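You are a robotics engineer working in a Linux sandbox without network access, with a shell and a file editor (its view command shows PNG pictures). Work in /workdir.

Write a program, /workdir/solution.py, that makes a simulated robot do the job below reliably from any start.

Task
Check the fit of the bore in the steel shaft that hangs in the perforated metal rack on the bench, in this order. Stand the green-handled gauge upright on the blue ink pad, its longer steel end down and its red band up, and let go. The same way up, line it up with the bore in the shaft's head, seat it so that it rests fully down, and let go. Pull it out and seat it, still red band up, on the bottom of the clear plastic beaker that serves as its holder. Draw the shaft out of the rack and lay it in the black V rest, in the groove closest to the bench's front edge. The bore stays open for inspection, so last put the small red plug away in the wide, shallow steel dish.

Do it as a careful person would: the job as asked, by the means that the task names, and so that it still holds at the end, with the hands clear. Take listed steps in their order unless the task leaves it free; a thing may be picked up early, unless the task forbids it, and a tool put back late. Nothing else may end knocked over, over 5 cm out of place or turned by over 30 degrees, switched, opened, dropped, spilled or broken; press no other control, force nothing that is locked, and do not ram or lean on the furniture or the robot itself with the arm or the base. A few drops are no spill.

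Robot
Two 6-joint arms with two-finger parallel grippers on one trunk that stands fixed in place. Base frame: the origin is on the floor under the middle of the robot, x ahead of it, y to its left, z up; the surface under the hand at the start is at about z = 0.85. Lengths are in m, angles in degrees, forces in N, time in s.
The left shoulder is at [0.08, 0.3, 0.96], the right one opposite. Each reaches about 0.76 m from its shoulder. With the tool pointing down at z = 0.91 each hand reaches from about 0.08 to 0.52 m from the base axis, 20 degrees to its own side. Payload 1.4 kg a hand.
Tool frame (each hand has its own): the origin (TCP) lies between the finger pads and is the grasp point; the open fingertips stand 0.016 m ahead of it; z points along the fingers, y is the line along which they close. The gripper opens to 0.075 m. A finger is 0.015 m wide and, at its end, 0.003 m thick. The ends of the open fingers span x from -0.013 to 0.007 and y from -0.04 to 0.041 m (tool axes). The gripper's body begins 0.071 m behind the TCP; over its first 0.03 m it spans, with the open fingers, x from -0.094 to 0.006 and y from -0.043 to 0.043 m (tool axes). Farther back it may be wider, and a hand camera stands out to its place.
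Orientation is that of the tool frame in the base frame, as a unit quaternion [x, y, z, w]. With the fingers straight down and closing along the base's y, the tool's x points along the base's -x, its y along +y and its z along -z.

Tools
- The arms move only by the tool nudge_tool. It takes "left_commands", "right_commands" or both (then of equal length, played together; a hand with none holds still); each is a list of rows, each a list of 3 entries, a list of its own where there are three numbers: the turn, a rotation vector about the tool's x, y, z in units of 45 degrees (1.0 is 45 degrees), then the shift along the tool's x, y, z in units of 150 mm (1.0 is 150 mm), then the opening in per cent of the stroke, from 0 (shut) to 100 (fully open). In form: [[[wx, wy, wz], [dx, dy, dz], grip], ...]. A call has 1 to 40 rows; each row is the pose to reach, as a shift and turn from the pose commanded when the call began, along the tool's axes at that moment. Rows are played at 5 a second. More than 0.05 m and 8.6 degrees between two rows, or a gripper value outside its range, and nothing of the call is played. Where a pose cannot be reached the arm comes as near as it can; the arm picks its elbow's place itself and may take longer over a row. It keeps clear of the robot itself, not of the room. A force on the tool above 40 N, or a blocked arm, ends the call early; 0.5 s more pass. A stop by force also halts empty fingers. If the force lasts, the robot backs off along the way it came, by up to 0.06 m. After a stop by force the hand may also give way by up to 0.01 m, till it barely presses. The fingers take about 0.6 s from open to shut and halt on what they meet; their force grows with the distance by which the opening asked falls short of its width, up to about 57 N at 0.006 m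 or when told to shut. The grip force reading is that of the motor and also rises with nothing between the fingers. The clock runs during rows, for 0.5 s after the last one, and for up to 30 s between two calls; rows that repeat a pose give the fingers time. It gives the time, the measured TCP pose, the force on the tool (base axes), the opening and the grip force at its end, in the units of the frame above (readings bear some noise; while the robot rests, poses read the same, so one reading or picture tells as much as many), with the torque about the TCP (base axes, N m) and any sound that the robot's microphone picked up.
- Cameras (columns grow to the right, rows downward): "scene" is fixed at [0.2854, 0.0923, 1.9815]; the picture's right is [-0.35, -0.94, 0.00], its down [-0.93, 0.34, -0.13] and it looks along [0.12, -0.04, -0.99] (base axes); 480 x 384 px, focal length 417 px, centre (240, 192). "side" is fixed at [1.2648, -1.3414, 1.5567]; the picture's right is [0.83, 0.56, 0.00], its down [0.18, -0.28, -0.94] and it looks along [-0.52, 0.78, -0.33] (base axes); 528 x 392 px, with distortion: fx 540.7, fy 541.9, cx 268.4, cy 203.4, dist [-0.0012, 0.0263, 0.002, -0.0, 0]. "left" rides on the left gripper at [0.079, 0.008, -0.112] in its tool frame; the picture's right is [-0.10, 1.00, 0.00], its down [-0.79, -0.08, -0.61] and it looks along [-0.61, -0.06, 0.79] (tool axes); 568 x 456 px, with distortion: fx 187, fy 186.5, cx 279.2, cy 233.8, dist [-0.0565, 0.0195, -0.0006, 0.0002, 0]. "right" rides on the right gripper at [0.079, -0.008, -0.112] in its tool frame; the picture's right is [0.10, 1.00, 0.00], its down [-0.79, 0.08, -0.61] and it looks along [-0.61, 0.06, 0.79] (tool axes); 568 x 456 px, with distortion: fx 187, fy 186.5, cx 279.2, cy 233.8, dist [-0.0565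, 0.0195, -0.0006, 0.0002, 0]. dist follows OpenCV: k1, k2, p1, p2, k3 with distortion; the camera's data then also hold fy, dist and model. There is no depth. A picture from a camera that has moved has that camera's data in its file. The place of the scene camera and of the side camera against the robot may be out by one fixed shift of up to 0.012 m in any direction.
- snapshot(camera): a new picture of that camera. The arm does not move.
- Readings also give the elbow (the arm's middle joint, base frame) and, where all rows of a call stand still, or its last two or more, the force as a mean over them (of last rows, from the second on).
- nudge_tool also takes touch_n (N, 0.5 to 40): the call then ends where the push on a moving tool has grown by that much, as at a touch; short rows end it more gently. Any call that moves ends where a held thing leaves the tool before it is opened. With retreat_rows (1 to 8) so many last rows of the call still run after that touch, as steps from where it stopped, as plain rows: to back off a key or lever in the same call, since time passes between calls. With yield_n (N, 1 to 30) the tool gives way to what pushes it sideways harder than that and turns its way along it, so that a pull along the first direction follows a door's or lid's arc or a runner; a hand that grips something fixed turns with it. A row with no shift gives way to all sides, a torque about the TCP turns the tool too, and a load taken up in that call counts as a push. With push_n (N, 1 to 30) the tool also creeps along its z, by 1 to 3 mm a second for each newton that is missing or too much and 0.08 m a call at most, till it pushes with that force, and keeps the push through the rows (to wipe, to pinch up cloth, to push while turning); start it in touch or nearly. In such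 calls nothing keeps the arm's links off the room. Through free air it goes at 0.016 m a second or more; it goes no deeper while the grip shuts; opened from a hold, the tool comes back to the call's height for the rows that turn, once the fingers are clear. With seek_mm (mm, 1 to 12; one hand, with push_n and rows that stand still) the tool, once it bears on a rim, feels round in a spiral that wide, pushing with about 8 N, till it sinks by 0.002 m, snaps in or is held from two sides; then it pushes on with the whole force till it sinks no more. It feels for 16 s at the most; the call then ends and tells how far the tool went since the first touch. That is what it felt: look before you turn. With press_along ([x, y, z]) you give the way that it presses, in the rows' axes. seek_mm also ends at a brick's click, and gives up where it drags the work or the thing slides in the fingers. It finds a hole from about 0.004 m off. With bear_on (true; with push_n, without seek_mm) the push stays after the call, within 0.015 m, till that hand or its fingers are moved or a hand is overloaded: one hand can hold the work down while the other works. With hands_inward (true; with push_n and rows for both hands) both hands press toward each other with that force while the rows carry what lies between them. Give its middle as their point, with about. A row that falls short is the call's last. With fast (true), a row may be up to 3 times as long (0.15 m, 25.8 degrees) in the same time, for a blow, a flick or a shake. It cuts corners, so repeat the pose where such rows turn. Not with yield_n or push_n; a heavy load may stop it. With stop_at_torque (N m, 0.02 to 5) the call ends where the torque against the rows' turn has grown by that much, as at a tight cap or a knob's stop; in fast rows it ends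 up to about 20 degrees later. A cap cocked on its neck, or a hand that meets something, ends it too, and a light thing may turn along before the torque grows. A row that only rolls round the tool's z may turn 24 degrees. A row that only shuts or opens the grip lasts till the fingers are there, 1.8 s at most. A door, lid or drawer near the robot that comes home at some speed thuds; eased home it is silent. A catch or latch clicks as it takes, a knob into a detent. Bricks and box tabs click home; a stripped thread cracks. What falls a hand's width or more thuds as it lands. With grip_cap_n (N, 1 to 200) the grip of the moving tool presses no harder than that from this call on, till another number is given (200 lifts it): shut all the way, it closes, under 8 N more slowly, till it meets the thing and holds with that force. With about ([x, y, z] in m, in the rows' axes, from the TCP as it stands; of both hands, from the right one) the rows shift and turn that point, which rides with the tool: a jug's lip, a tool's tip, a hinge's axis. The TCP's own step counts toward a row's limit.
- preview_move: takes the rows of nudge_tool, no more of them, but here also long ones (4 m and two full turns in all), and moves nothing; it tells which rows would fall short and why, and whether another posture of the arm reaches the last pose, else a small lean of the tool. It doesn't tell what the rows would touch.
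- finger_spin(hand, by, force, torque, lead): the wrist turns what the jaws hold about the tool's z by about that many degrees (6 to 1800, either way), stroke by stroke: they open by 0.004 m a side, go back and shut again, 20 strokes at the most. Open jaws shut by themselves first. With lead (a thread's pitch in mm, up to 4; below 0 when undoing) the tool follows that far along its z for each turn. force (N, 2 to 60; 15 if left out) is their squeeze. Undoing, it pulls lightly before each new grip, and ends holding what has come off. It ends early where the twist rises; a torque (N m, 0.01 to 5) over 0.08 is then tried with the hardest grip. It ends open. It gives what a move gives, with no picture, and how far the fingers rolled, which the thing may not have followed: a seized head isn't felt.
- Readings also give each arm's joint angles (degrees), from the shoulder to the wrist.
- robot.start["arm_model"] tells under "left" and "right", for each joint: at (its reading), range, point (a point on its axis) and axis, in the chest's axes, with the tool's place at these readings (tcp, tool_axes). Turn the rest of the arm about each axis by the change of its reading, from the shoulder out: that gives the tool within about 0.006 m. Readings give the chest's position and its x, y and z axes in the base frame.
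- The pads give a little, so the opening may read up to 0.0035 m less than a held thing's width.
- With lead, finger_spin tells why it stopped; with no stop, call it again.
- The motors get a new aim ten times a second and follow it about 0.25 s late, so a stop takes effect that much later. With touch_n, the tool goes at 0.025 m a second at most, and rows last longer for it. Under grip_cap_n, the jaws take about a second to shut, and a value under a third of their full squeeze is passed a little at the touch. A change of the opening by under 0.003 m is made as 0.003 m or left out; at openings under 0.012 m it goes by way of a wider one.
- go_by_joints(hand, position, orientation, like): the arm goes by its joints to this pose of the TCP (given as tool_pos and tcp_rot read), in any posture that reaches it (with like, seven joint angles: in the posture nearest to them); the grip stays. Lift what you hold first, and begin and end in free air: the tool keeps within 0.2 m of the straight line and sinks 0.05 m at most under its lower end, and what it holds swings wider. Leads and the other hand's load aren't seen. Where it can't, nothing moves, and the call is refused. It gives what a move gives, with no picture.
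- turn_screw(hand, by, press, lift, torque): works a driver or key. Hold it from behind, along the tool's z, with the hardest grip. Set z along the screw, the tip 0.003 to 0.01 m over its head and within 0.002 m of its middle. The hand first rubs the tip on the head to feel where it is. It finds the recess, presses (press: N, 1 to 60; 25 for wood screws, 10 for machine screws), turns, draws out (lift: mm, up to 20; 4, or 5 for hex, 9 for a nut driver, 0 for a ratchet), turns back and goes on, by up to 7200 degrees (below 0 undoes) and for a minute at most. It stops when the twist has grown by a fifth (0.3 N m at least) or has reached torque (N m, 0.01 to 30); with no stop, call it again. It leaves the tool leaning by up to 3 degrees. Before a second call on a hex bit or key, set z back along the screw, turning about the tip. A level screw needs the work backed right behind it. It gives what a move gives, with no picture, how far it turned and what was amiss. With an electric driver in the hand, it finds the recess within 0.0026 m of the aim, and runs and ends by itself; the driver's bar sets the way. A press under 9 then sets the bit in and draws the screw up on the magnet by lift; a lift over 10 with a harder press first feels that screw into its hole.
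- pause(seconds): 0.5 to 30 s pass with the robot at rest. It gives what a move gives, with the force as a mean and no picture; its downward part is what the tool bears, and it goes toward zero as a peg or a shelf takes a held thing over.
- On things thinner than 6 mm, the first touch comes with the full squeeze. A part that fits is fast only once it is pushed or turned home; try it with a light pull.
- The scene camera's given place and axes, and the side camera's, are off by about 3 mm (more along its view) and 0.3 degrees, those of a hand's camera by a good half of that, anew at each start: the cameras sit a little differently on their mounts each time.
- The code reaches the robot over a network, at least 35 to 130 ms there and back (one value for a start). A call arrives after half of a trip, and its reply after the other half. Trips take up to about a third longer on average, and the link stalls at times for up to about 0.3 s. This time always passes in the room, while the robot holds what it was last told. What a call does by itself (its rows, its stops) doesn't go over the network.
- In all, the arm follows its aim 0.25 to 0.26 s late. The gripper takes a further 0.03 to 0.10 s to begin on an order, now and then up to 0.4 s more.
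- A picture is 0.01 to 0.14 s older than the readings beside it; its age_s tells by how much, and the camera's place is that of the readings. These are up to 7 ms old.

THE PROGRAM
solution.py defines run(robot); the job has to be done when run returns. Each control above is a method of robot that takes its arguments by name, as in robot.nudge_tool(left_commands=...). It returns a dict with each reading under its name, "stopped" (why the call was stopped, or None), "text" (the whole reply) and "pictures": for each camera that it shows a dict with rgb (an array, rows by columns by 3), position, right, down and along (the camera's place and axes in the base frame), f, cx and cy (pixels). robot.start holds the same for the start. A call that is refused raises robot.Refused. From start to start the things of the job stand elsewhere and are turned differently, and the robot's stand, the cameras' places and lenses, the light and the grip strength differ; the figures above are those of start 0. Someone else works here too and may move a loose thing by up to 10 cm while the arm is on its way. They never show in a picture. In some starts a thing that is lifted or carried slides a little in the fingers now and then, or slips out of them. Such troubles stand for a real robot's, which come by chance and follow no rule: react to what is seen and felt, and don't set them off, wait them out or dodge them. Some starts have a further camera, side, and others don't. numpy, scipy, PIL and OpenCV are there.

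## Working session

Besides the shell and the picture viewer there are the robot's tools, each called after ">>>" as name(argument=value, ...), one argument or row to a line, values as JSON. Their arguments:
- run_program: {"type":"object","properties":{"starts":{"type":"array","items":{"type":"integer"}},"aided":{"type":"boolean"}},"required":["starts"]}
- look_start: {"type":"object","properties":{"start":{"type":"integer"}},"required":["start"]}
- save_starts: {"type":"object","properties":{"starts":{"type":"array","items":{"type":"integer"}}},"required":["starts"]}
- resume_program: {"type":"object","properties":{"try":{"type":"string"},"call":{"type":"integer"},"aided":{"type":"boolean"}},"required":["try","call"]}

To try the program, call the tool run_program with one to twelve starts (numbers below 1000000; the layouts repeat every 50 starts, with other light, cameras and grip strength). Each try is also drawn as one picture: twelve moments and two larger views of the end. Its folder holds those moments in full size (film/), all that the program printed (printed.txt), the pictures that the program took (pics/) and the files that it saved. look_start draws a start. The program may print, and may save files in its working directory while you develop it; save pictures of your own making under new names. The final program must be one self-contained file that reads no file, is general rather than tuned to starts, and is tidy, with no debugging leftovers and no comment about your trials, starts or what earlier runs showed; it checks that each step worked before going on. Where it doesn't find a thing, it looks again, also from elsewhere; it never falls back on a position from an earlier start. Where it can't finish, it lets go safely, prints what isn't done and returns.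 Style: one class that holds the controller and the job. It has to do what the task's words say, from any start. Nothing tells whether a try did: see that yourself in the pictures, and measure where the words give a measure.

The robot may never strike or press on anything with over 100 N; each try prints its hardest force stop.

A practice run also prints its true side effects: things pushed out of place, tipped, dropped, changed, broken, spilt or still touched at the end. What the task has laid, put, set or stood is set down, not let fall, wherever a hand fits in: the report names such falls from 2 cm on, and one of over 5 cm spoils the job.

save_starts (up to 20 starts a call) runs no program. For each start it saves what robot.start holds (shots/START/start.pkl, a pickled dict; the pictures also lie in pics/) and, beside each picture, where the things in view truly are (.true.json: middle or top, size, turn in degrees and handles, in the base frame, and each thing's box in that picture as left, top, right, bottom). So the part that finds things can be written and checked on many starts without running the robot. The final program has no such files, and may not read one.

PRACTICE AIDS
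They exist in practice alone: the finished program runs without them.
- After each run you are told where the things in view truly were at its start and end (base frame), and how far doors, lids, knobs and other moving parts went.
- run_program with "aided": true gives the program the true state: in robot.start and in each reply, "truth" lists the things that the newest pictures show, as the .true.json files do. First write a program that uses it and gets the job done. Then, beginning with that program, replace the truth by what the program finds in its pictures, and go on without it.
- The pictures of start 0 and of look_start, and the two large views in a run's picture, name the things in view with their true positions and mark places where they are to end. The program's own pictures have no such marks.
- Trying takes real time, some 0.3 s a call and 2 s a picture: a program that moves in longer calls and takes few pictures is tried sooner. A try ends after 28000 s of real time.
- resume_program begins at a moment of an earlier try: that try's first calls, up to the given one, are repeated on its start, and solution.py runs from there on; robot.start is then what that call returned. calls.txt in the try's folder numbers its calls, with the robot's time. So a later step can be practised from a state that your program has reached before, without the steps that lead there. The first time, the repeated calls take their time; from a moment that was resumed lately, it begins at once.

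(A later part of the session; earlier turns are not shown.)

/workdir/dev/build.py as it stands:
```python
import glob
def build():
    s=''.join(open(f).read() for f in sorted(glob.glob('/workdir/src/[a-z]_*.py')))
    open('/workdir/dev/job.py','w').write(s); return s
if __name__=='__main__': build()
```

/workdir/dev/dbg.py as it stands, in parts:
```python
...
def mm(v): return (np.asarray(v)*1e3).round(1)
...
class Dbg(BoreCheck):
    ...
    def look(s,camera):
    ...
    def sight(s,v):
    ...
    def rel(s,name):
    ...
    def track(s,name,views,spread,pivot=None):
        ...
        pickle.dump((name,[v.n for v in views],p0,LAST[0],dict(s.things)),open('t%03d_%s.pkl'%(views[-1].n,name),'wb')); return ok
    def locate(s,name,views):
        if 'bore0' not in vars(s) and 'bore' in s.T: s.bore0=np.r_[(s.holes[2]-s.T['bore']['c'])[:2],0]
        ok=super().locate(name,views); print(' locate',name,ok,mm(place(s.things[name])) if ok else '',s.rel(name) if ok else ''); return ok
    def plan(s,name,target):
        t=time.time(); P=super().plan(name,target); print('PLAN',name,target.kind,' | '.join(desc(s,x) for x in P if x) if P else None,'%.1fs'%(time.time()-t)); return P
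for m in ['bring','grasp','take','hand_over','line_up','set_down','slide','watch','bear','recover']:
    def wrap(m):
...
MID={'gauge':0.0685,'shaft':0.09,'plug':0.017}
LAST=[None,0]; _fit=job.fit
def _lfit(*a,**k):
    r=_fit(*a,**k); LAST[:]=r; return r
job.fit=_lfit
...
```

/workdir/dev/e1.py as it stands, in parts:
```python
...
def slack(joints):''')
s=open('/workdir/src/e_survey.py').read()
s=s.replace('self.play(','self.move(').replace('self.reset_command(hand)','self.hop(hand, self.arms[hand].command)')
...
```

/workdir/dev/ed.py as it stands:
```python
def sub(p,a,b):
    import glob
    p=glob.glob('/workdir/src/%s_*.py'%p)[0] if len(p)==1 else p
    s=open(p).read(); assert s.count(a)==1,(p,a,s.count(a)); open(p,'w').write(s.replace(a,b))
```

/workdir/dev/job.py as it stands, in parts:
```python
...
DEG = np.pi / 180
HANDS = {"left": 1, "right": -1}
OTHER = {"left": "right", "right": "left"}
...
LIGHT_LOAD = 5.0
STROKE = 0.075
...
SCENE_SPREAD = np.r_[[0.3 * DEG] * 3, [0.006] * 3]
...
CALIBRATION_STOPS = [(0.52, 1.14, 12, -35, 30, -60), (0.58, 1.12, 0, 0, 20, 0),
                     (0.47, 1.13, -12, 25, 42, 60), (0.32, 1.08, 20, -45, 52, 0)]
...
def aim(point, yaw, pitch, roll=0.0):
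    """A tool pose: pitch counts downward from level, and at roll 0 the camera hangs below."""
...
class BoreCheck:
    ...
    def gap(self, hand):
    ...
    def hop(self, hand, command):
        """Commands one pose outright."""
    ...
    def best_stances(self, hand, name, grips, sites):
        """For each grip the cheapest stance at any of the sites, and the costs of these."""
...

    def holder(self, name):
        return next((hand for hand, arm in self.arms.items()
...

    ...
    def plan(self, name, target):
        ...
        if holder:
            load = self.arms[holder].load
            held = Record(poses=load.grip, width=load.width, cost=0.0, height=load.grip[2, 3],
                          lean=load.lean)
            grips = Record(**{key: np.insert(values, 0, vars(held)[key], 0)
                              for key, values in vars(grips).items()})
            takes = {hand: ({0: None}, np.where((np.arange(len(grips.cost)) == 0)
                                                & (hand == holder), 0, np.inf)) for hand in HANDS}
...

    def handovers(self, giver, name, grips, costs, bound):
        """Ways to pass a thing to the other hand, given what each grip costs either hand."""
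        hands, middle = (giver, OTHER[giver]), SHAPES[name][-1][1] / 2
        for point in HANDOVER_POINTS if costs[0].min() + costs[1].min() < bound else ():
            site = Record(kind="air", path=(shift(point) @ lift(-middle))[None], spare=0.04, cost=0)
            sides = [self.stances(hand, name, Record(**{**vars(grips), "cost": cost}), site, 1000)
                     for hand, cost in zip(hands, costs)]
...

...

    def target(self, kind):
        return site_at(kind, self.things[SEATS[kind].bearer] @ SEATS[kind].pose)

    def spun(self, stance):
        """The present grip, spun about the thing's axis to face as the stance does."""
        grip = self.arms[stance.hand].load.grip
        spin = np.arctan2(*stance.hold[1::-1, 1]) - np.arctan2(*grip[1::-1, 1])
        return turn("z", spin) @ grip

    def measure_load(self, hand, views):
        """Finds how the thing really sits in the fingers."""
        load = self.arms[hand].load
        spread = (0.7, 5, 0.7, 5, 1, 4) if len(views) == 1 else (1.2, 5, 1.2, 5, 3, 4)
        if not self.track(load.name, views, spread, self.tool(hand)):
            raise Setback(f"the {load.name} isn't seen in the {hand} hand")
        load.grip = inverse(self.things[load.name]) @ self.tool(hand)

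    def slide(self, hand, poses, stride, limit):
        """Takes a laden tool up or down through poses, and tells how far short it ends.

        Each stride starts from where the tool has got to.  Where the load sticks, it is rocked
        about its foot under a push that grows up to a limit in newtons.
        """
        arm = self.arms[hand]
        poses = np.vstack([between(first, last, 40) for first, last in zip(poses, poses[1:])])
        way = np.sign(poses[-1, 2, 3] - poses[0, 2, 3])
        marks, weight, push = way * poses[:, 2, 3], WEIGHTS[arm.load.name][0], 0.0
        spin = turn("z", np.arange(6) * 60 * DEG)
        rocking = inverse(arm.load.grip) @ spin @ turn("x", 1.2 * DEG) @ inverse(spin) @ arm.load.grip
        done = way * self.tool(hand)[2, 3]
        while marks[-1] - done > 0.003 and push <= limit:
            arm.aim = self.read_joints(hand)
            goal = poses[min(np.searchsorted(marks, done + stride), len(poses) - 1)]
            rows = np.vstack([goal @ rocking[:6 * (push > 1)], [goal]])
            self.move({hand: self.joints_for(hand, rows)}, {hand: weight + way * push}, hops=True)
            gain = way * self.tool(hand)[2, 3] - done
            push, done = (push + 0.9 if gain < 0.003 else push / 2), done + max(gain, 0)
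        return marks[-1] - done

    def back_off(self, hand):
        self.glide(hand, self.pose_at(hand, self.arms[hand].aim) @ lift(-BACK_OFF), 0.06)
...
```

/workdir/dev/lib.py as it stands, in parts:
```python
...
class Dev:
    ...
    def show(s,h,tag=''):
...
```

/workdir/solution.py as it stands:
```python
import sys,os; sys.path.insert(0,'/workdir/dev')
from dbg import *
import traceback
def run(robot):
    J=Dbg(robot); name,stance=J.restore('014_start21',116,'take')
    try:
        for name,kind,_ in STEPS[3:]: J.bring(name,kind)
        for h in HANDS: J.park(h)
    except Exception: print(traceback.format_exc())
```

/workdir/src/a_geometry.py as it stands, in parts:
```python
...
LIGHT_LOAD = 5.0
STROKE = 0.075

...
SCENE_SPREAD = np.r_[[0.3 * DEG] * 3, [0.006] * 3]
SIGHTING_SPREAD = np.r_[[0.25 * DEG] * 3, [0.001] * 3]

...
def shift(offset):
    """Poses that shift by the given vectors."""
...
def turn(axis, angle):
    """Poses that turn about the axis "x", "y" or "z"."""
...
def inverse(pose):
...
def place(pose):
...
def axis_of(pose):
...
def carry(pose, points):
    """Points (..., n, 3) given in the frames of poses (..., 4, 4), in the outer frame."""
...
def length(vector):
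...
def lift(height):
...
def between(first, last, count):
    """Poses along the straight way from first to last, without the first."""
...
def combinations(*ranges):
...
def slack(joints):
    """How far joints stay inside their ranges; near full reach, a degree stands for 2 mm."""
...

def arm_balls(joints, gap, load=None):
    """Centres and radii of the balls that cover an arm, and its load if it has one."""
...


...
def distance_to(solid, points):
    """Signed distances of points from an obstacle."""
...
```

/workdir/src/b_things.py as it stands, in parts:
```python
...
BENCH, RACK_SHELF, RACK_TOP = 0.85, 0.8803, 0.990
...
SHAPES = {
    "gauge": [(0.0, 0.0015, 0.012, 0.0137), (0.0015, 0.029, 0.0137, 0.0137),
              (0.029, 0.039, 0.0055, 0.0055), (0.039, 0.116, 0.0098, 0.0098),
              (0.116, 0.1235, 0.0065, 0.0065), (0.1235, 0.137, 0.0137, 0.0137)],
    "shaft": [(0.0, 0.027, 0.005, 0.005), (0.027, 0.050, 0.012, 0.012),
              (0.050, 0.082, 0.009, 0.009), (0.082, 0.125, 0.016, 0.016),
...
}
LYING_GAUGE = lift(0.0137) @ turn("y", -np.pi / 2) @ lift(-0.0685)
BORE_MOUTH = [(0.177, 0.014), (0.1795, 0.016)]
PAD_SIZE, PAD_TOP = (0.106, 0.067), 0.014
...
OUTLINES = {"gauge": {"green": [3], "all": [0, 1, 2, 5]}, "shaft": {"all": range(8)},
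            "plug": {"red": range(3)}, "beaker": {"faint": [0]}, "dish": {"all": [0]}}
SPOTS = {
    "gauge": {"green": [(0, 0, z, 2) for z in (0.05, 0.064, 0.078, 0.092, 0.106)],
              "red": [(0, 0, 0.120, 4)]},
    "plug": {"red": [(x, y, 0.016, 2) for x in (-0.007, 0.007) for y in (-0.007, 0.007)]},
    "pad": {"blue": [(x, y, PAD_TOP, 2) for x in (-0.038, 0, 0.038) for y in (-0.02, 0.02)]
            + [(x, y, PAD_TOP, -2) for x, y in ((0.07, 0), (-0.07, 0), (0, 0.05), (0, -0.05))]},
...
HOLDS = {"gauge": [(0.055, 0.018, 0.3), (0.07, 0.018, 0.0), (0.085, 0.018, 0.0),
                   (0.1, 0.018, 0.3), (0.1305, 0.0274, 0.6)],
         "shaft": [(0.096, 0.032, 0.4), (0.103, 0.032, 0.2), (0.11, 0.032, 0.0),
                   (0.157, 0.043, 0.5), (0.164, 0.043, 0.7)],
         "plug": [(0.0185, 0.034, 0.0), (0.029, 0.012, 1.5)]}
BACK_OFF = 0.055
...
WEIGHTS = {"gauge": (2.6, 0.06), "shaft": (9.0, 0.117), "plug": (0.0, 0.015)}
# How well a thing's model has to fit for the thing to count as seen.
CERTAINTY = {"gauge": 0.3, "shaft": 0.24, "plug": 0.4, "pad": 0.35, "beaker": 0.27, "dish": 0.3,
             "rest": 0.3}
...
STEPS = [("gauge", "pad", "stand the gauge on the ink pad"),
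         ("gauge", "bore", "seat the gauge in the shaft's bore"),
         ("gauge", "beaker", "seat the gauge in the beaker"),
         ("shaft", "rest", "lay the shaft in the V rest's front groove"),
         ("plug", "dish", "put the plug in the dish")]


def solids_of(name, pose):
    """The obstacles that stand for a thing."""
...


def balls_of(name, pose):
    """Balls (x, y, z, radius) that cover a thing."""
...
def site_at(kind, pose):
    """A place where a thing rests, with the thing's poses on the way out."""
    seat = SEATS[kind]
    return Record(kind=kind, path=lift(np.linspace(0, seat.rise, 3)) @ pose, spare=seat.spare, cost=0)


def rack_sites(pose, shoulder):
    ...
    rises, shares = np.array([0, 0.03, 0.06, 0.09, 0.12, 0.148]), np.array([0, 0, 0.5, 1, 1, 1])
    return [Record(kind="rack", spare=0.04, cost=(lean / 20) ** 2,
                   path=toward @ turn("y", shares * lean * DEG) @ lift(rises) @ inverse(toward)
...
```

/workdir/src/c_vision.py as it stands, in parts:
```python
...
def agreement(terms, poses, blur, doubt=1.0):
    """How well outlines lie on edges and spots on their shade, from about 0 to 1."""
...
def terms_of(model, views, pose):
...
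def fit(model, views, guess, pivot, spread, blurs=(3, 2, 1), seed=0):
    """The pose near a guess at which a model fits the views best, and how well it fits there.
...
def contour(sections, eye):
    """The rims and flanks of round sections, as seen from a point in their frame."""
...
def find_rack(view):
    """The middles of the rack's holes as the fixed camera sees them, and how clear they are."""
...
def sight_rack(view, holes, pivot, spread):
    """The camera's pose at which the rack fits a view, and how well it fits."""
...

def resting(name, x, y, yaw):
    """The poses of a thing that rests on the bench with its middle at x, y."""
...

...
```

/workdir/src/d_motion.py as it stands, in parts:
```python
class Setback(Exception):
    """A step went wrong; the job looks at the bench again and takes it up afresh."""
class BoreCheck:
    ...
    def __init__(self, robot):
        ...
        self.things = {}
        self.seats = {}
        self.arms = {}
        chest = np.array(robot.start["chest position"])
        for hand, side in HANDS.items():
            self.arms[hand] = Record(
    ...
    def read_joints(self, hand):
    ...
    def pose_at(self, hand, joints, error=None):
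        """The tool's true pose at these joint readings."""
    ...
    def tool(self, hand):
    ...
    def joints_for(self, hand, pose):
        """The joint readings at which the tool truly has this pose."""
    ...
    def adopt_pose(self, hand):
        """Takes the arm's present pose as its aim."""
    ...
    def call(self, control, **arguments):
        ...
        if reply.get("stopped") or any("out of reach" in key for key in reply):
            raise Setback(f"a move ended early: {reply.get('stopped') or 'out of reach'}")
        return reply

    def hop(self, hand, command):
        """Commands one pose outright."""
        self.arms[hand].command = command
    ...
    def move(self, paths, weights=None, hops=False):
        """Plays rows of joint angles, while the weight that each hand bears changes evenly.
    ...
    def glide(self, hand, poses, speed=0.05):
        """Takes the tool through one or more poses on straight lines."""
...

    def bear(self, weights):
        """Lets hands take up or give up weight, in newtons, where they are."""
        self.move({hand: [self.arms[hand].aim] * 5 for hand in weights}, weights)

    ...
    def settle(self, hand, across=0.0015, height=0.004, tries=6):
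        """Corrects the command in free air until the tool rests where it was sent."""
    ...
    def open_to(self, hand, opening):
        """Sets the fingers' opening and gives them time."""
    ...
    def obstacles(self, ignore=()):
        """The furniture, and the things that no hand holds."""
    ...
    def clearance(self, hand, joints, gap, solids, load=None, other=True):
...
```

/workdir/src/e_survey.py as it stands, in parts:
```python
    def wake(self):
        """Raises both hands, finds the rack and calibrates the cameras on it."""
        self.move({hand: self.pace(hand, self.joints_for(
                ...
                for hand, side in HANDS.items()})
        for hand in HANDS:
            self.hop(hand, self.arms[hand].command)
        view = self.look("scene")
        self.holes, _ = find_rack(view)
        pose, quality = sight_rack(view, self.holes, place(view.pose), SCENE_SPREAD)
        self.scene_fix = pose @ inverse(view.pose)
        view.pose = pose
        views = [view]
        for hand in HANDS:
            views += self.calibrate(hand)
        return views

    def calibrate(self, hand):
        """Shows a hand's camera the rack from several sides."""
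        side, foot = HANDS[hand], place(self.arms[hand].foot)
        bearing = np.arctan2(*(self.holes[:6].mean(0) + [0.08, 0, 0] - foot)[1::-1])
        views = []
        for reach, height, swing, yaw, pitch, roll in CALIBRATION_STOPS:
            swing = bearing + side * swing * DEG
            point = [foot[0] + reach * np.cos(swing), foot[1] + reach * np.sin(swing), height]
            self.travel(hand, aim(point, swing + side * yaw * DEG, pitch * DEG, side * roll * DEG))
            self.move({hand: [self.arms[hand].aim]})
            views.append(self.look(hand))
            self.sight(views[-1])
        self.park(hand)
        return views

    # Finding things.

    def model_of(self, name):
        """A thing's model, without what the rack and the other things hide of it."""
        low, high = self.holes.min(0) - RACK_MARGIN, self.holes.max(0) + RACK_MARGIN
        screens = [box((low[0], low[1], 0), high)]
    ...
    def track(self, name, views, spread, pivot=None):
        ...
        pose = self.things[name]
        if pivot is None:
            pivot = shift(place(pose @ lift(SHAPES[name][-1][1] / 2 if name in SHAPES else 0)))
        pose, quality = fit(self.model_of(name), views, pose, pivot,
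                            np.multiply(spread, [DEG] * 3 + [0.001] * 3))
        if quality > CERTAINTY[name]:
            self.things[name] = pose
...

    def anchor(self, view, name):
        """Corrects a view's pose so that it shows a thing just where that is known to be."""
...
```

View /workdir/v/a.png

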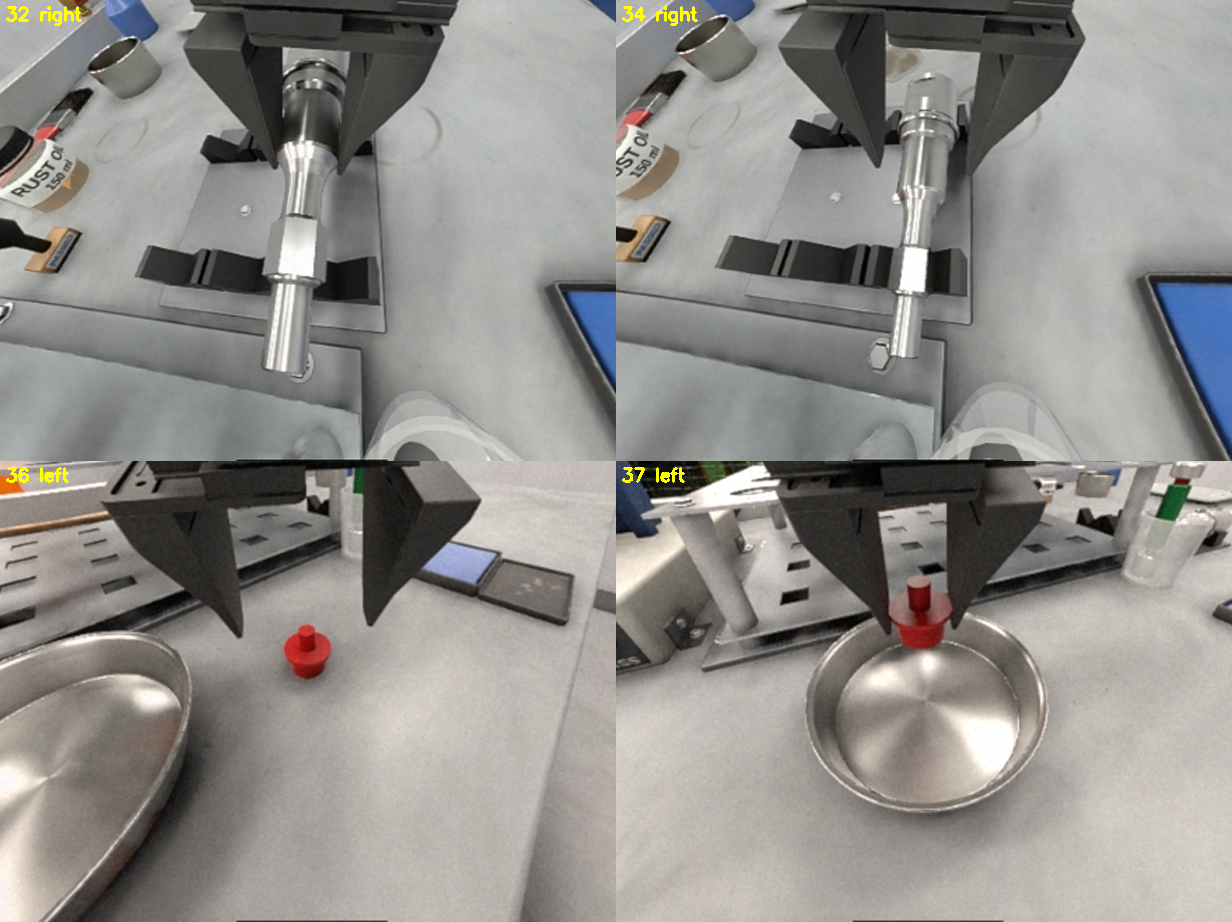

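```bash
cd /workdir; cat > src/g_job.py <<'EOF'

    # Handling things.

    def spun(self, stance):
        """The present grip, spun about the thing's axis to face as the stance does."""
        grip = self.arms[stance.hand].load.grip
        spin = np.arctan2(*stance.hold[1::-1, 1]) - np.arctan2(*grip[1::-1, 1])
        return turn("z", spin) @ grip

    def measure_load(self, hand, views):
        """Finds how the thing really sits in the fingers, where it may have slid."""
        load = self.arms[hand].load
        spread = np.array([1.2, 5, 1.2, 5, 3, 4])
        if not any(self.track(load.name, views, spread * scale, self.tool(hand))
                   for scale in (1, 3)):
            raise Setback(f"the {load.name} isn't seen in the {hand} hand")
        load.grip, load.width = inverse(self.things[load.name]) @ self.tool(hand), self.gap(hand)

    def slide(self, hand, poses, stride, limit):
        """Takes a laden tool up or down through poses, and tells how far short it ends.

        Each stride starts from where the tool has got to.  Where the load sticks, it is rocked
        about its foot under a push that grows up to a limit in newtons.
        """
        arm = self.arms[hand]
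        poses = np.vstack([between(first, last, 40) for first, last in zip(poses, poses[1:])])
        way = np.sign(poses[-1, 2, 3] - poses[0, 2, 3])
        marks, weight, push = way * poses[:, 2, 3], WEIGHTS[arm.load.name][0], 0.0
        spin = turn("z", np.arange(6) * 60 * DEG) @ arm.load.grip
        rocking = inverse(spin) @ turn("x", 1.2 * DEG) @ spin
        done = way * self.tool(hand)[2, 3]
        while marks[-1] - done > 0.003 and push <= limit:
            arm.aim = self.read_joints(hand)
            goal = poses[min(np.searchsorted(marks, done + stride), len(poses) - 1)]
            rows = np.vstack([goal @ rocking[:6 * (push > 1)], [goal]])
            self.move({hand: self.joints_for(hand, rows)}, {hand: weight + way * push}, hops=True)
            gain = way * self.tool(hand)[2, 3] - done
            push, done = (push + 0.9 if gain < 0.003 else push / 2), done + max(gain, 0)
        return marks[-1] - done

    def let_go(self, hand, gap):
        """Opens the fingers and draws them back."""
        arm = self.arms[hand]
        arm.load = arm.way_out = None
        self.open_to(hand, min(gap, STROKE))
        back = self.pose_at(hand, arm.aim) @ lift(-BACK_OFF * np.linspace(1, 0, 5))
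        self.glide(hand, back[np.argmax(slack(self.joints_for(hand, back)) > 0)], 0.06)

    def grasp(self, name, stance):
        """Goes to a thing, looks at it again from there, and shuts the fingers on it."""
        hand, arm, kind = stance.hand, self.arms[stance.hand], stance.site.kind
        before, arm.opening = self.things[name], stance.gap
        spin = np.arctan2(*(inverse(before) @ stance.site.path[0])[1::-1, 0])
        hold = turn("z", spin) @ stance.hold
        self.travel(hand, before @ hold @ lift(-BACK_OFF))
        self.settle(hand)
        lying = abs(before[2, 2]) < 0.5
        spread = {"air": (3, 3, 0, 5, 5, 4), "beaker": (3, 3, 0, 5, 5, 1)}.get(
            kind, (0, 0, 4 * lying, 5, 5, 1))
        if not self.track(name, [self.look(hand)], spread):
            raise Setback(f"the {name} isn't where it was")
        self.glide(hand, [self.things[name] @ hold @ lift(-0.02), self.things[name] @ hold], 0.04)
        self.settle(hand, 0.002, 0.003, 2)
        self.open_to(hand, 0.0)
        if abs(self.gap(hand) - stance.width) > 0.006:
            raise Setback(f"the fingers missed the {name}")
        pose = inverse(self.tool(hand)) @ self.things[name]
        pose[1, 3] = 0
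        arm.load = Record(name=name, grip=inverse(pose), width=stance.width, lean=stance.lean,
                          source=stance.site)
        arm.centre = pose @ lift(WEIGHTS[name][1])

    def take(self, name, stance):
        """Takes a thing from where it rests and lifts it clear."""
        hand, arm = stance.hand, self.arms[stance.hand]
        self.park(OTHER[hand])
        self.grasp(name, stance)
        arm.way_out = stance.site.path @ inverse(stance.site.path[0]) @ self.tool(hand)
        self.bear({hand: WEIGHTS[name][0]})
        self.seats[name] = None
        self.draw_out(hand)

    def draw_out(self, hand):
        """Lifts a load out of its seat; one that sticks is let down again."""
        arm = self.arms[hand]
        name = arm.load.name
        if self.slide(hand, arm.way_out, 0.02, 5.5) > 0.008:
            self.slide(hand, arm.way_out[::-1], 0.02, 2.0)
            self.bear({hand: 0.0})
            self.let_go(hand, self.gap(hand) + 0.03)
            raise Setback(f"the {name} doesn't come free")
        arm.way_out = None
        self.bear({hand: WEIGHTS[name][0]}, 1)

    def hand_over(self, name, giving, taking):
        """Passes a thing from one hand to the other."""
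        giver, taker = giving.hand, taking.hand
        self.travel(giver, giving.site.path[0] @ self.spun(giving))
        self.settle(giver)
        self.things[name] = self.tool(giver) @ inverse(self.arms[giver].load.grip)
        self.grasp(name, taking)
        self.arms[taker].load.source = self.arms[giver].load.source
        self.bear({giver: 0.0, taker: min(WEIGHTS[name][0], LIGHT_LOAD)})
        self.let_go(giver, giving.gap)
        self.park(giver)
        self.bear({taker: WEIGHTS[name][0]}, 2)

    def bore_views(self, hand, point):
        """Pictures of a point over the shaft from three sides, each fixed on the shaft."""
        views = [self.look(hand)]
        for _ in range(2):
            across = np.cross(place(views[-1].pose) - point, [0, 0, 1])
            self.watch(OTHER[hand], point, (15, 25), across)
            views.append(self.look(OTHER[hand]))
        self.park(OTHER[hand])
        views = [view for view in views if self.anchor(view, "shaft")]
        if len(views) < 2:
            raise Setback("the shaft's head isn't seen")
        return views

    def line_up(self, name, stance):
        """Brings a held thing over its seat, and in line with it by what the pictures show."""
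        hand, kind, bearer = stance.hand, stance.site.kind, stance.site.bearer
        self.park(OTHER[hand])
        above = lift(np.array([0.02, 0.01, 0.0])) @ stance.site.path[-1] @ self.spun(stance)
        self.travel(hand, above[np.argmax(slack(self.joints_for(hand, above)) > 0)])
        for _ in range(3):
            self.settle(hand)
            if kind == "bore":
                views = self.bore_views(hand, place(stance.site.path[-1]))
            else:
                views = [self.look(hand), self.look("scene")]
            if bearer not in (None, "shaft"):
                if not self.track(bearer, views, (0, 0, 2 * (kind == "pad"), 4, 4, 0)):
                    raise Setback(f"the {bearer} isn't where it was")
                stance.site = self.target(kind)
            self.measure_load(hand, views)
            top, pose = stance.site.path[-1], self.things[name]
            self.glide(hand, lift(0.004) @ top @ self.spun(stance))
            if (length((place(pose) - place(top))[:2]) < 0.008
                    and axis_of(pose) @ axis_of(top) > np.cos(4 * DEG)):
                break
        self.settle(hand, 0.001, 0.006)

    def set_down(self, name, stance):
        """Lowers a thing till its seat bears it, lets go, and looks whether it rests there."""
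        hand, arm, kind = stance.hand, self.arms[stance.hand], stance.site.kind
        arm.way_out = stance.site.path @ self.spun(stance)
        stride, limit = (0.01, 5.5) if kind == "bore" else (0.02, 2.0)
        if self.slide(hand, arm.way_out[::-1], stride, limit) > 0.01:
            raise Setback(f"the {name} doesn't go down")
        self.bear({hand: -1.0})
        self.bear({hand: 0.0})
        self.things[name], self.seats[name] = stance.site.path[0], kind
        self.done.add(kind)
        self.let_go(hand, stance.gap)
        views = [self.look(hand), self.look("scene")]
        if not self.track(name, views, (0, 0, 0, 4, 4, 3)) or self.seat_of(name) != kind:
            raise Setback(f"the {name} isn't seen in its place")
        self.things[name][2, 3] = stance.site.path[0][2, 3]

    def put_aside(self, hand):
        """Sets a load down where it came from or on a free spot of the bench."""
        load, solids = self.arms[hand].load, self.obstacles()
        x, y, yaw = combinations(np.arange(0.38, 0.6, 0.05), np.arange(-0.4, 0.41, 0.05),
                                 np.arange(4 if load.name == "shaft" else 1) * 90 * DEG)
        poses = resting(x, y, yaw, POSTURES[load.name][-1])
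        points = carry(poses, balls_of(load.name, np.eye(4))[:, :3])
        room = np.min([distance_to(solid, points) for solid in solids[1:]], (0, 2))
        sites = [site_at("bench", pose) for pose in poses[room > 0.05]]
        stance = self.cheapest(hand, sites + [load.source] * (load.name == "shaft"))
        if stance is None:
            raise Setback(f"there is no room to put the {load.name} aside")
        self.line_up(load.name, stance)
        self.set_down(load.name, stance)

    def bring(self, name, kind):
        """Brings a thing to a seat; where the grip can't serve that, it is taken afresh."""
        for thing in {name, SEATS[kind].bearer} & self.unseen:
            raise Setback(f"the {thing} isn't seen")
        for _ in range(5):
            stances, holder = self.plan(name, self.target(kind)), self.holder(name)
            if not stances and holder:
                self.put_aside(holder)
            elif not stances:
                break
            elif not holder:
                self.take(name, stances[0])
            elif len(stances) == 4:
                self.hand_over(name, *stances[1:3])
            else:
                self.line_up(name, stances[1])
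                self.set_down(name, stances[1])
                return
        raise Setback(f"no grip serves to bring the {name} there")

    # The job.

    def recover(self):
        """Takes stock of what the hands hold, and gets both out of the cameras' way."""
        for hand in sorted(HANDS, key=lambda hand: self.arms[hand].weight):
            arm, other = self.arms[hand], self.arms[OTHER[hand]]
            if self.gap(hand) < EMPTY_GAP or other.load and self.gap(OTHER[hand]) > EMPTY_GAP:
                arm.load = None
        for hand, arm in self.arms.items():
            arm.weight = min(WEIGHTS[arm.load.name][0], arm.weight) if arm.load else 0.0
            self.adopt_pose(hand)
            self.hop(hand, arm.command)
        for hand, arm in self.arms.items():
            room = self.clearance(hand, arm.aim, self.gap(hand), self.obstacles(), other="laden")
            if not arm.load and (room < 0.02 or arm.opening == 0):
                self.let_go(hand, max(self.gap(hand) + 0.02, arm.opening))
        for hand in sorted(HANDS, key=lambda hand: bool(self.arms[hand].load)):
            arm = self.arms[hand]
            if not arm.load:
                self.park(hand)
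                continue
            self.bear({hand: WEIGHTS[arm.load.name][0]}, 3)
            if arm.way_out is not None:
                self.draw_out(hand)
            stance = self.cheapest(hand, [air_site(arm.load.name, [x, 0.38 * HANDS[hand], 1.1])
                                          for x in (0.35, 0.42, 0.5)])
            if stance:
                self.travel(hand, stance.site.path[0] @ self.spun(stance))

    def steps_left(self):
        return [step for step in STEPS if step[1] not in self.done]

    def work(self):
        """Does the steps in their order, and looks the bench over before, after and in trouble."""
        for _ in range(ROUNDS):
            try:
                if self.holes is None:
                    self.wake()
                self.recover()
                self.survey()
                if not self.steps_left() and not self.unseen & set(HOLDS):
                    print("All steps are done.")
                    return
                for name, kind, _ in self.steps_left():
                    self.bring(name, kind)
            except Setback as setback:
                print(f"Setback: {setback}.")
        self.give_up()

    def give_up(self):
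        """Sets down what the hands hold, clears the bench and tells what isn't done."""
        for _ in range(3):
            try:
                self.recover()
                for hand in HANDS:
                    if self.arms[hand].load:
                        self.put_aside(hand)
                        self.park(hand)
                break
            except Setback as setback:
                print(f"Setback: {setback}.")
        for _, _, words in self.steps_left():
            print(f"Not done: {words}.")
        for name in self.unseen & set(HOLDS):
            print(f"Not seen at the end: the {name}.")
EOF
cd dev; cat > e3.py <<'EOF'
from ed import sub
sub('a','STROKE = 0.075','STROKE, EMPTY_GAP = 0.075, 0.004')
sub('b','''LYING_GAUGE = lift(0.0137) @ turn("y", -np.pi / 2) @ lift(-0.0685)
''','''
# How things can rest on a level surface, about the point under their middle.
POSTURES = {"gauge": [lift(0.0137) @ turn("y", -90 * DEG) @ lift(-0.0685),
                      turn("y", 180 * DEG) @ lift(-0.137), np.eye(4)],
            "shaft": [lift(0.0188) @ turn("y", -83.7 * DEG) @ lift(-0.09)],
            "plug": [lift(0.0166) @ turn("y", -77 * DEG) @ lift(-0.017), np.eye(4)]}
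''')
s=open('/workdir/src/b_things.py').read()
i=s.index('CERTAINTY = '); j=s.index('STEPS = ')
s=s[:i]+'''CERTAINTY = {"pad": 0.35, "beaker": 0.27, "dish": 0.3, "rest": 0.3, "shaft": 0.24, "gauge": 0.3,
             "plug": 0.4}
WORK_AREA = np.array([(0.3, -0.65), (0.8, 0.55)])

# Where things rest: what bears them, their pose on it, how far they may be off it, how far
# they rise to come clear, and how much wider than the thing the fingers open there.
SEATS = {
    "bench": Record(bearer=None, rise=0.04, spare=0.034),
    "pad": Record(bearer="pad", pose=lift(PAD_TOP), room=0.022, rise=0.03, spare=0.04),
    "bore": Record(bearer="shaft", pose=lift(0.141), room=0.01, rise=0.052, spare=0.04),
    "beaker": Record(bearer="beaker", pose=lift(0.004), room=0.022, rise=0.096, spare=0.04),
    "rest": Record(bearer="rest", pose=shift([0, 0.094, 0.0385]) @ turn("x", np.pi / 2),
                   room=0.02, rise=0.045, spare=0.016),
    "dish": Record(bearer="dish", pose=lift(0.014), room=0.06, rise=0.045, spare=0.02),
}
'''+s[j:]
s=s.replace('''"put the plug in the dish")]
''','''"put the plug in the dish")]
ROUNDS = 12
''')
s=s.replace('''    return Record(kind=kind, path=lift(np.linspace(0, seat.rise, 3)) @ pose, spare=seat.spare, cost=0)
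''','''    return Record(kind=kind, bearer=seat.bearer, spare=seat.spare, cost=0,
                  path=lift(np.linspace(0, seat.rise, 3)) @ pose)


def air_site(name, point):
    """A place where a thing is held upright in free air."""
    return Record(kind="air", bearer=None, spare=0.04, cost=0,
                  path=(shift(point) @ lift(-SHAPES[name][-1][1] / 2))[None])
''')
s=s.replace('Record(kind="rack", spare','Record(kind="rack", bearer=None, spare')
open('/workdir/src/b_things.py','w').write(s)

s=open('/workdir/src/c_vision.py').read()
i=s.index('def resting')
s=s[:i]+'''def resting(x, y, yaw, posture, level=BENCH):
    """The poses of a thing that rests in a posture with its middle over x, y."""
    return shift(np.stack(np.broadcast_arrays(x, y, level), -1)) @ turn("z", yaw) @ posture


def scour(name, views, posture, level, count=4):
    """The poses at which a thing most likely rests in a posture on a level."""
    turned = name == "pad" or abs(posture[2, 2]) < 0.5
    step, yaws = (0.01, np.arange(0, 360, 20) * DEG) if turned else (0.005, [0])
    x, y, yaw = combinations(*(np.arange(low, high, step) for low, high in WORK_AREA.T), yaws)
    poses, merit = resting(x, y, yaw, posture, level), 0.0
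    if name in SPOTS:
        terms = [Record(kind=kind, points=np.array(spots)[:, :3], directions=None,
                        weights=np.array(spots)[:, 3]) for kind, spots in SPOTS[name].items()]
    else:
        points, steps = contour(SHAPES[name], place(inverse(posture) @ shift([0, 1e-3, 1])))
        chosen = np.abs(steps @ posture[2, :3]) < 0.5 * length(steps)
        chosen = np.flatnonzero(chosen)[::chosen.sum() // 40]
        terms = [Record(kind=next(iter(OUTLINES[name])), points=points[chosen], weights=1.0,
                        directions=(steps / length(steps)[:, None])[chosen])]
    for view in views[:1] if name == "shaft" else views:
        shown = [Record(view=view, **vars(term)) for term in terms]
        merit += np.maximum(agreement(shown, poses, 1.2, 4.0), 0) ** 2
    found = []
    for _ in range(count):
        best = merit.argmax()
        found.append(poses[best])
        merit[np.hypot(x - x[best], y - y[best]) < 0.02] = 0
    return found
'''
open('/workdir/src/c_vision.py','w').write(s)

sub('d','''        self.seats = {}
''','''        self.seats = {}
        self.unseen = set()
        self.done = set()
''')
sub('d','''                load=None)''','''                load=None, way_out=None)''')
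sub('d','''            raise Setback(f"a move ended early: {reply.get('stopped') or 'out of reach'}")
''','''            raise Setback(f"a move ended early: {reply.get('stopped') or 'out of reach'}")
        for hand, arm in self.arms.items():
            if arm.load and self.gap(hand) < EMPTY_GAP:
                raise Setback(f"the {arm.load.name} has left the {hand} hand")
''')
sub('d','''    def bear(self, weights):''','''    def bear(self, weights, rows=5):''')
sub('d','[self.arms[hand].aim] * 5 for','[self.arms[hand].aim] * rows for')

s=open('/workdir/src/e_survey.py').read()
i=s.index('        for hand in HANDS:\n            self.hop'); j=s.index('    # Finding things')
s=s[:i]+'''        view = self.look("scene")
        holes, _ = find_rack(view)
        pose, quality = sight_rack(view, holes, place(view.pose), SCENE_SPREAD)
        if quality < 0.2:
            raise Setback("the rack isn't seen")
        self.holes, self.scene_fix = holes, pose @ inverse(view.pose)

    def tour(self, hand):
        """Shows a hand's camera the bench and the rack from several sides, new ones each time."""
        side, arm = HANDS[hand], self.arms[hand]
        foot = place(arm.foot)
        bearing = np.arctan2(*(self.holes[:6].mean(0) + [0.08, 0, 0] - foot)[1::-1])
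        scatter = np.array([0, 0, 10, 12, 0, 0]) * bool(arm.sightings)
        views = []
        for stop in CALIBRATION_STOPS:
            reach, height, swing, yaw, pitch, roll = stop + scatter * self.random.uniform(-1, 1, 6)
            swing = bearing + side * swing * DEG
            point = [foot[0] + reach * np.cos(swing), foot[1] + reach * np.sin(swing), height]
            pose = aim(point, swing + side * yaw * DEG, pitch * DEG, side * roll * DEG)
            joints = self.joints_for(hand, pose)
            if slack(joints) > 0 and self.clearance(hand, joints, STROKE, self.obstacles(),
                                                    other="laden") > 0.02:
                self.travel(hand, pose)
                self.move({hand: [arm.aim]})
                views.append(self.look(hand))
                self.sight(views[-1])
        self.park(hand)
        return views

'''+s[j:]
s=s.replace('finds the rack and calibrates the cameras on it.','finds the rack and calibrates the fixed camera on it.')
i=s.index('    def locate'); j=s.index('    def anchor')
s=s[:i]+'''    def target(self, kind):
        return site_at(kind, self.things[SEATS[kind].bearer] @ SEATS[kind].pose)

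    def seats_for(self, name):
        return [kind for thing, kind, _ in STEPS
                if thing == name and SEATS[kind].bearer in self.things]

    def seat_of(self, name):
        """The kind of place where a thing rests, as its pose tells."""
        pose = self.things[name]
        for kind in self.seats_for(name):
            seat = self.target(kind).path[0]
            offset = place(pose) - place(seat)
            level = abs(offset[2]) < 0.008 and axis_of(pose) @ axis_of(seat) > np.cos(16 * DEG)
            if length(offset[:2]) < SEATS[kind].room and (level or kind == "dish"):
                return kind
        return "rack" if name == "shaft" and pose[2, 2] > 0.9 else "bench"

    def guesses(self, name, views):
        """Lists of poses that a thing may have, with a spread; the likelier ones come first."""
        turning = 10 * (name in ("gauge", "pad"))
        if name in self.things and self.seats.get(name):
            lying = abs(self.things[name][2, 2]) < 0.5
            yield [self.things[name]], (0, 0, 3 * (lying or name == "pad"), 3, 3, 0)
        if name == "shaft":
            poses, model = shift(self.holes - [0, 0, SHAPES[name][5][0]]), self.model_of(name)
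            merits = [agreement(terms_of(model, views, pose), pose[None], 1.5, 4.0)[0]
                      for pose in poses]
            yield poses[np.argsort(merits)[-2:]], (0, 0, 0, 1, 1, 0)
        else:
            posture = POSTURES["gauge"][0] if name == "gauge" else np.eye(4)
            yield scour(name, views, posture, BENCH), (0, 0, turning, 4, 4, 0)
        for kind in self.seats_for(name):
            yield self.target(kind).path[:1], (4, 4, 0, 5, 5, 2)
        for level in (BENCH + 0.004, RACK_TOP):
            for posture in POSTURES.get(name, ()):
                yield scour(name, views, posture, level, 3), (4, 4, 10, 5, 5, 4)

    def locate(self, name, views):
        """Searches the pictures for a thing; False if it isn't there."""
        model, best, found = self.model_of(name), CERTAINTY[name], None
        for poses, spread in self.guesses(name, views):
            for guess in poses:
                pose, quality = fit(model, views, guess, middle_of(name, guess),
                                    np.multiply(spread, SPREAD_UNITS))
                if quality > best:
                    best, found = quality + 0.02, pose
            if best > 1.4 * CERTAINTY[name]:
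                break
        if found is not None:
            self.things[name] = found
        return found is not None

    def survey(self):
        """Looks the bench over and finds the things; a step whose work is undone is open again."""
        views = [self.look("scene")]
        for hand, arm in self.arms.items():
            if not arm.load:
                views += self.tour(hand)
        self.unseen = set()
        for name in CERTAINTY:
            if self.holder(name):
                continue
            if not self.locate(name, views):
                self.unseen.add(name)
            elif self.seat_of(name) != self.seats.get(name):
                self.done.discard(self.seats.get(name))
                self.seats[name] = self.seat_of(name)

'''+s[j:]
s=s.replace('''        if pivot is None:
            pivot = shift(place(pose @ lift(SHAPES[name][-1][1] / 2 if name in SHAPES else 0)))
        pose, quality = fit(self.model_of(name), views, pose, pivot,
                            np.multiply(spread, [DEG] * 3 + [0.001] * 3))
''','''        pivot = middle_of(name, pose) if pivot is None else pivot
        pose, quality = fit(self.model_of(name), views, pose, pivot,
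                            np.multiply(spread, SPREAD_UNITS))
''')
open('/workdir/src/e_survey.py','w').write(s)
sub('a','''SIGHTING_SPREAD =''','''SPREAD_UNITS = np.r_[[DEG] * 3, [0.001] * 3]
SIGHTING_SPREAD =''')
sub('b','''def solids_of(name, pose):''','''def middle_of(name, pose):
    """A frame square to the base in the middle of a thing."""
    return shift(place(pose @ lift(SHAPES[name][-1][1] / 2 if name in SHAPES else 0)))


def solids_of(name, pose):''')
sub('f','''            site = Record(kind="air", path=(shift(point) @ lift(-middle))[None], spare=0.04, cost=0)
''','''            site = air_site(name, point)
''')
sub('f','''        hands, middle = (giver, OTHER[giver]), SHAPES[name][-1][1] / 2
''','''        hands = giver, OTHER[giver]
''')
sub('f','''            load = self.arms[holder].load
            held = Record(poses=load.grip, width=load.width, cost=0.0, height=load.grip[2, 3],
                          lean=load.lean)
            grips = Record(**{key: np.insert(values, 0, vars(held)[key], 0)
                              for key, values in vars(grips).items()})
''','''            grips = Record(**{key: np.concatenate([values, vars(grips)[key]])
                              for key, values in vars(self.present_grip(holder)).items()})
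''')
sub('f','''    def holder(self, name):''','''    def present_grip(self, hand):
        """A list of grips that holds just the one which a hand has."""
        load = self.arms[hand].load
        return Record(poses=load.grip[None], width=np.array([load.width]), cost=np.zeros(1),
                      height=load.grip[2, 3:], lean=np.array([load.lean]))

    def cheapest(self, hand, sites):
        """The best stance in which a hand can bring its load to any of the sites, if any."""
        name = self.arms[hand].load.name
        return self.best_stances(hand, name, self.present_grip(hand), sites)[0].get(0)

    def holder(self, name):''')
EOF
python e3.py && python build.py && python -c "import job"
python - <<'EOF'
from ed import sub
sub('/workdir/dev/dbg.py',"['bring','grasp','take','hand_over','line_up','set_down','slide','watch','bear','recover']","['bring','grasp','take','hand_over','line_up','set_down','draw_out','put_aside','recover','survey']")
sub('/workdir/dev/dbg.py',"""ok=super().locate(name,views); print(' locate',name,ok,mm(place(s.things[name])) if ok else '',s.rel(name) if ok else ''); return ok""",
"""t=time.time(); QS.clear(); ok=super().locate(name,views); print(' locate',name,ok,mm(place(s.things[name])).round() if ok else '',s.rel(name) if ok else '',s.seat_of(name) if ok else '','q',np.sort(QS)[::-1][:4].round(2),'n',len(QS),'%.0fs'%(time.time()-t)); return ok""")
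sub('/workdir/dev/dbg.py',"LAST=[None,0];","QS=[]; LAST=[None,0];")
sub('/workdir/dev/dbg.py',"LAST[:]=r; return r","LAST[:]=r; QS.append(r[1]); return r")
EOF
cat t_find.py; cat drive_full.py
```

```text
from show import *
from cam import start
TN={'gauge':'green plug gauge','plug':'red bore plug','pad':'ink pad_top','beaker':'plastic beaker','dish':'steel parts dish','rest':'black V rest front groove_top'}
MID={'gauge':0.0685}
def screens(holes):
    low,high=holes.min(0)-RACK_MARGIN,holes.max(0)+RACK_MARGIN
    return [box((low[0],low[1],0),high)]
def find(name,views,holes,low=(0.3,-0.65),high=(0.8,0.55)):
    model=thing_model(name,screens(holes)); R=[]
    for x,y,yaw in scour(name,views,low,high):
        sp=np.array([0,0,10*DEG if name in('gauge','pad') else 0,0.004,0.004,0])
        R.append(fit(model,views,resting(name,x,y,yaw),shift([x,y,BENCH]),sp))
    R.sort(key=lambda r:-r[1]); return R,model
def overlay(views,model,pose,s=3,half=50):
    ims=[]
    for v in views:
        T=model(v,pose); c=project(v,carry(pose,np.array([[0,0,0.03]])))[0]
        if not(0<c[0]<v.rgb.shape[1] and 0<c[1]<v.rgb.shape[0]): continue
        im=canvas(v,s)
        for t in T:
            if len(t.points): dots(im,trace(t,pose[None])[0],s,(0,255,0) if t.directions is not None else (255,255,0),0.8)
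        im=cv2.getRectSubPix(im,(2*half*s,2*half*s),tuple(float(a) for a in c*s)); ims.append(im if v.camera=='scene' else np.ascontiguousarray(im[::-1,::-1]))
    return ims
if __name__=='__main__':
  for run in sys.argv[1:]:
    V=[Record(**d) for d in pickle.load(open('/workdir/v/cal_%s.pkl'%run,'rb'))]; holes=V[0].holes; T=V[-1].T; o=holes[2]-T['bore']['c']; o[2]=0; ims=[]
    print(run)
    for name in TN:
        t=time.time(); R,model=find(name,V,holes); pose=R[0][0]; c=carry(pose,np.array([[0,0,MID.get(name,0)]]))[0]
        p2,q2=fit(model,V,pose,shift(c),np.array([0,0,2*DEG*(name in('gauge','pad')),.003,.003,.003]))
        print('  %-7s'%name,'q',np.round([r[1] for r in R],2),'err',mm(c-T[TN[name]]['c']-o)[:2],'free dz',mm(place(p2)-place(pose)),'yaw',dg(np.arctan2(*pose[1::-1,2 if name=='gauge' else 0])),T[TN[name]]['yaw'],'%.1fs'%(time.time()-t))
        o_=overlay(V,model,pose,2,55); ims+=(o_+[o_[0]*0]*8)[:8]
    save('/workdir/v/a.png',mont(ims,8))
import sys,os; sys.path.insert(0,'/workdir/dev')
from dbg import *
import traceback
def run(robot):
    J=Dbg(robot); print({k:v for k,v in os.environ.items() if 'THREAD' in k})
    try: J.work()
    except Exception: print(traceback.format_exc())
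```

```bash
cd /workdir/dev; cat > e4.py <<'EOF'
from ed import sub
sub('g','''        for _ in range(ROUNDS):
            try:
                if self.holes is None:
                    self.wake()
''','''        for attempt in range(ROUNDS):
            try:
                if attempt == 0:
                    self.wake()
''')
sub('g','''            if self.gap(hand) < EMPTY_GAP or other.load and self.gap(OTHER[hand]) > EMPTY_GAP:
                arm.load = None
''','''            if other.load and self.gap(OTHER[hand]) > EMPTY_GAP:
                arm.load = None
            elif arm.load and self.gap(hand) < EMPTY_GAP:
                self.things[arm.load.name], arm.load = arm.load.source.path[0], None
''')
sub('g','self.bear({hand: WEIGHTS[name][0]}, 1)','self.bear({hand: WEIGHTS[name][0]}, 2)')
sub('e','''        """Raises both hands, finds the rack and calibrates the fixed camera on it."""''','''        """Raises both hands and swings them aside."""''')
sub('e','''        view = self.look("scene")
        holes, _ = find_rack(view)''','''
    def fix_frame(self):
        """Finds the rack and calibrates the fixed camera on it."""
        view = self.look("scene")
        holes, _ = find_rack(view)''')
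sub('e','''        views = [self.look("scene")]
        for hand, arm''','''        if self.holes is None:
            self.fix_frame()
        views = [self.look("scene")]
        for hand, arm''')
sub('e','''        views = []
        for stop in''','''        views, arm.opening = [], STROKE
        for stop in''')
sub('e','if name in self.things and self.seats.get(name):','if name in self.things:')
EOF
python e4.py && python build.py && python -c "import job" && cp drive_full.py ../solution.py; cat > lg <<'EOF'
#!/bin/bash
# lg RUN 'from-regex' [n] : moves thinned
sed -n "/$2/,\$p" /workdir/runs/$1/log.txt | grep -v "^  File\|^    [a-z~^]\|^   #[0-9]* look\|^ *[~^]*$" | sed 's/  */ /g; s/\[ /[/g; s/ \]/]/g; s/ dq \[[^]]*\]//' | cut -c1-170 | head -${3:-80}
EOF
cat > ls_ <<'EOF'
#!/bin/bash
# ls_ RUN : summary without moves
for r in "$@"; do for d in /workdir/runs/$r*; do echo "#### $(basename $d) $(grep -o '#[0-9]* t[0-9.]*' $d/log.txt | tail -1)"; grep -a "${PAT:-^PLAN\|^Setback\|^All\|^Not\| track\| locate\|Error\|!!}" $d/log.txt | sed 's/  */ /g; s/\[ /[/g; s/ \]/]/g' | cut -c1-${W:-150}; done; done
EOF
chmod +x ls_
```

```text
(no output)
```

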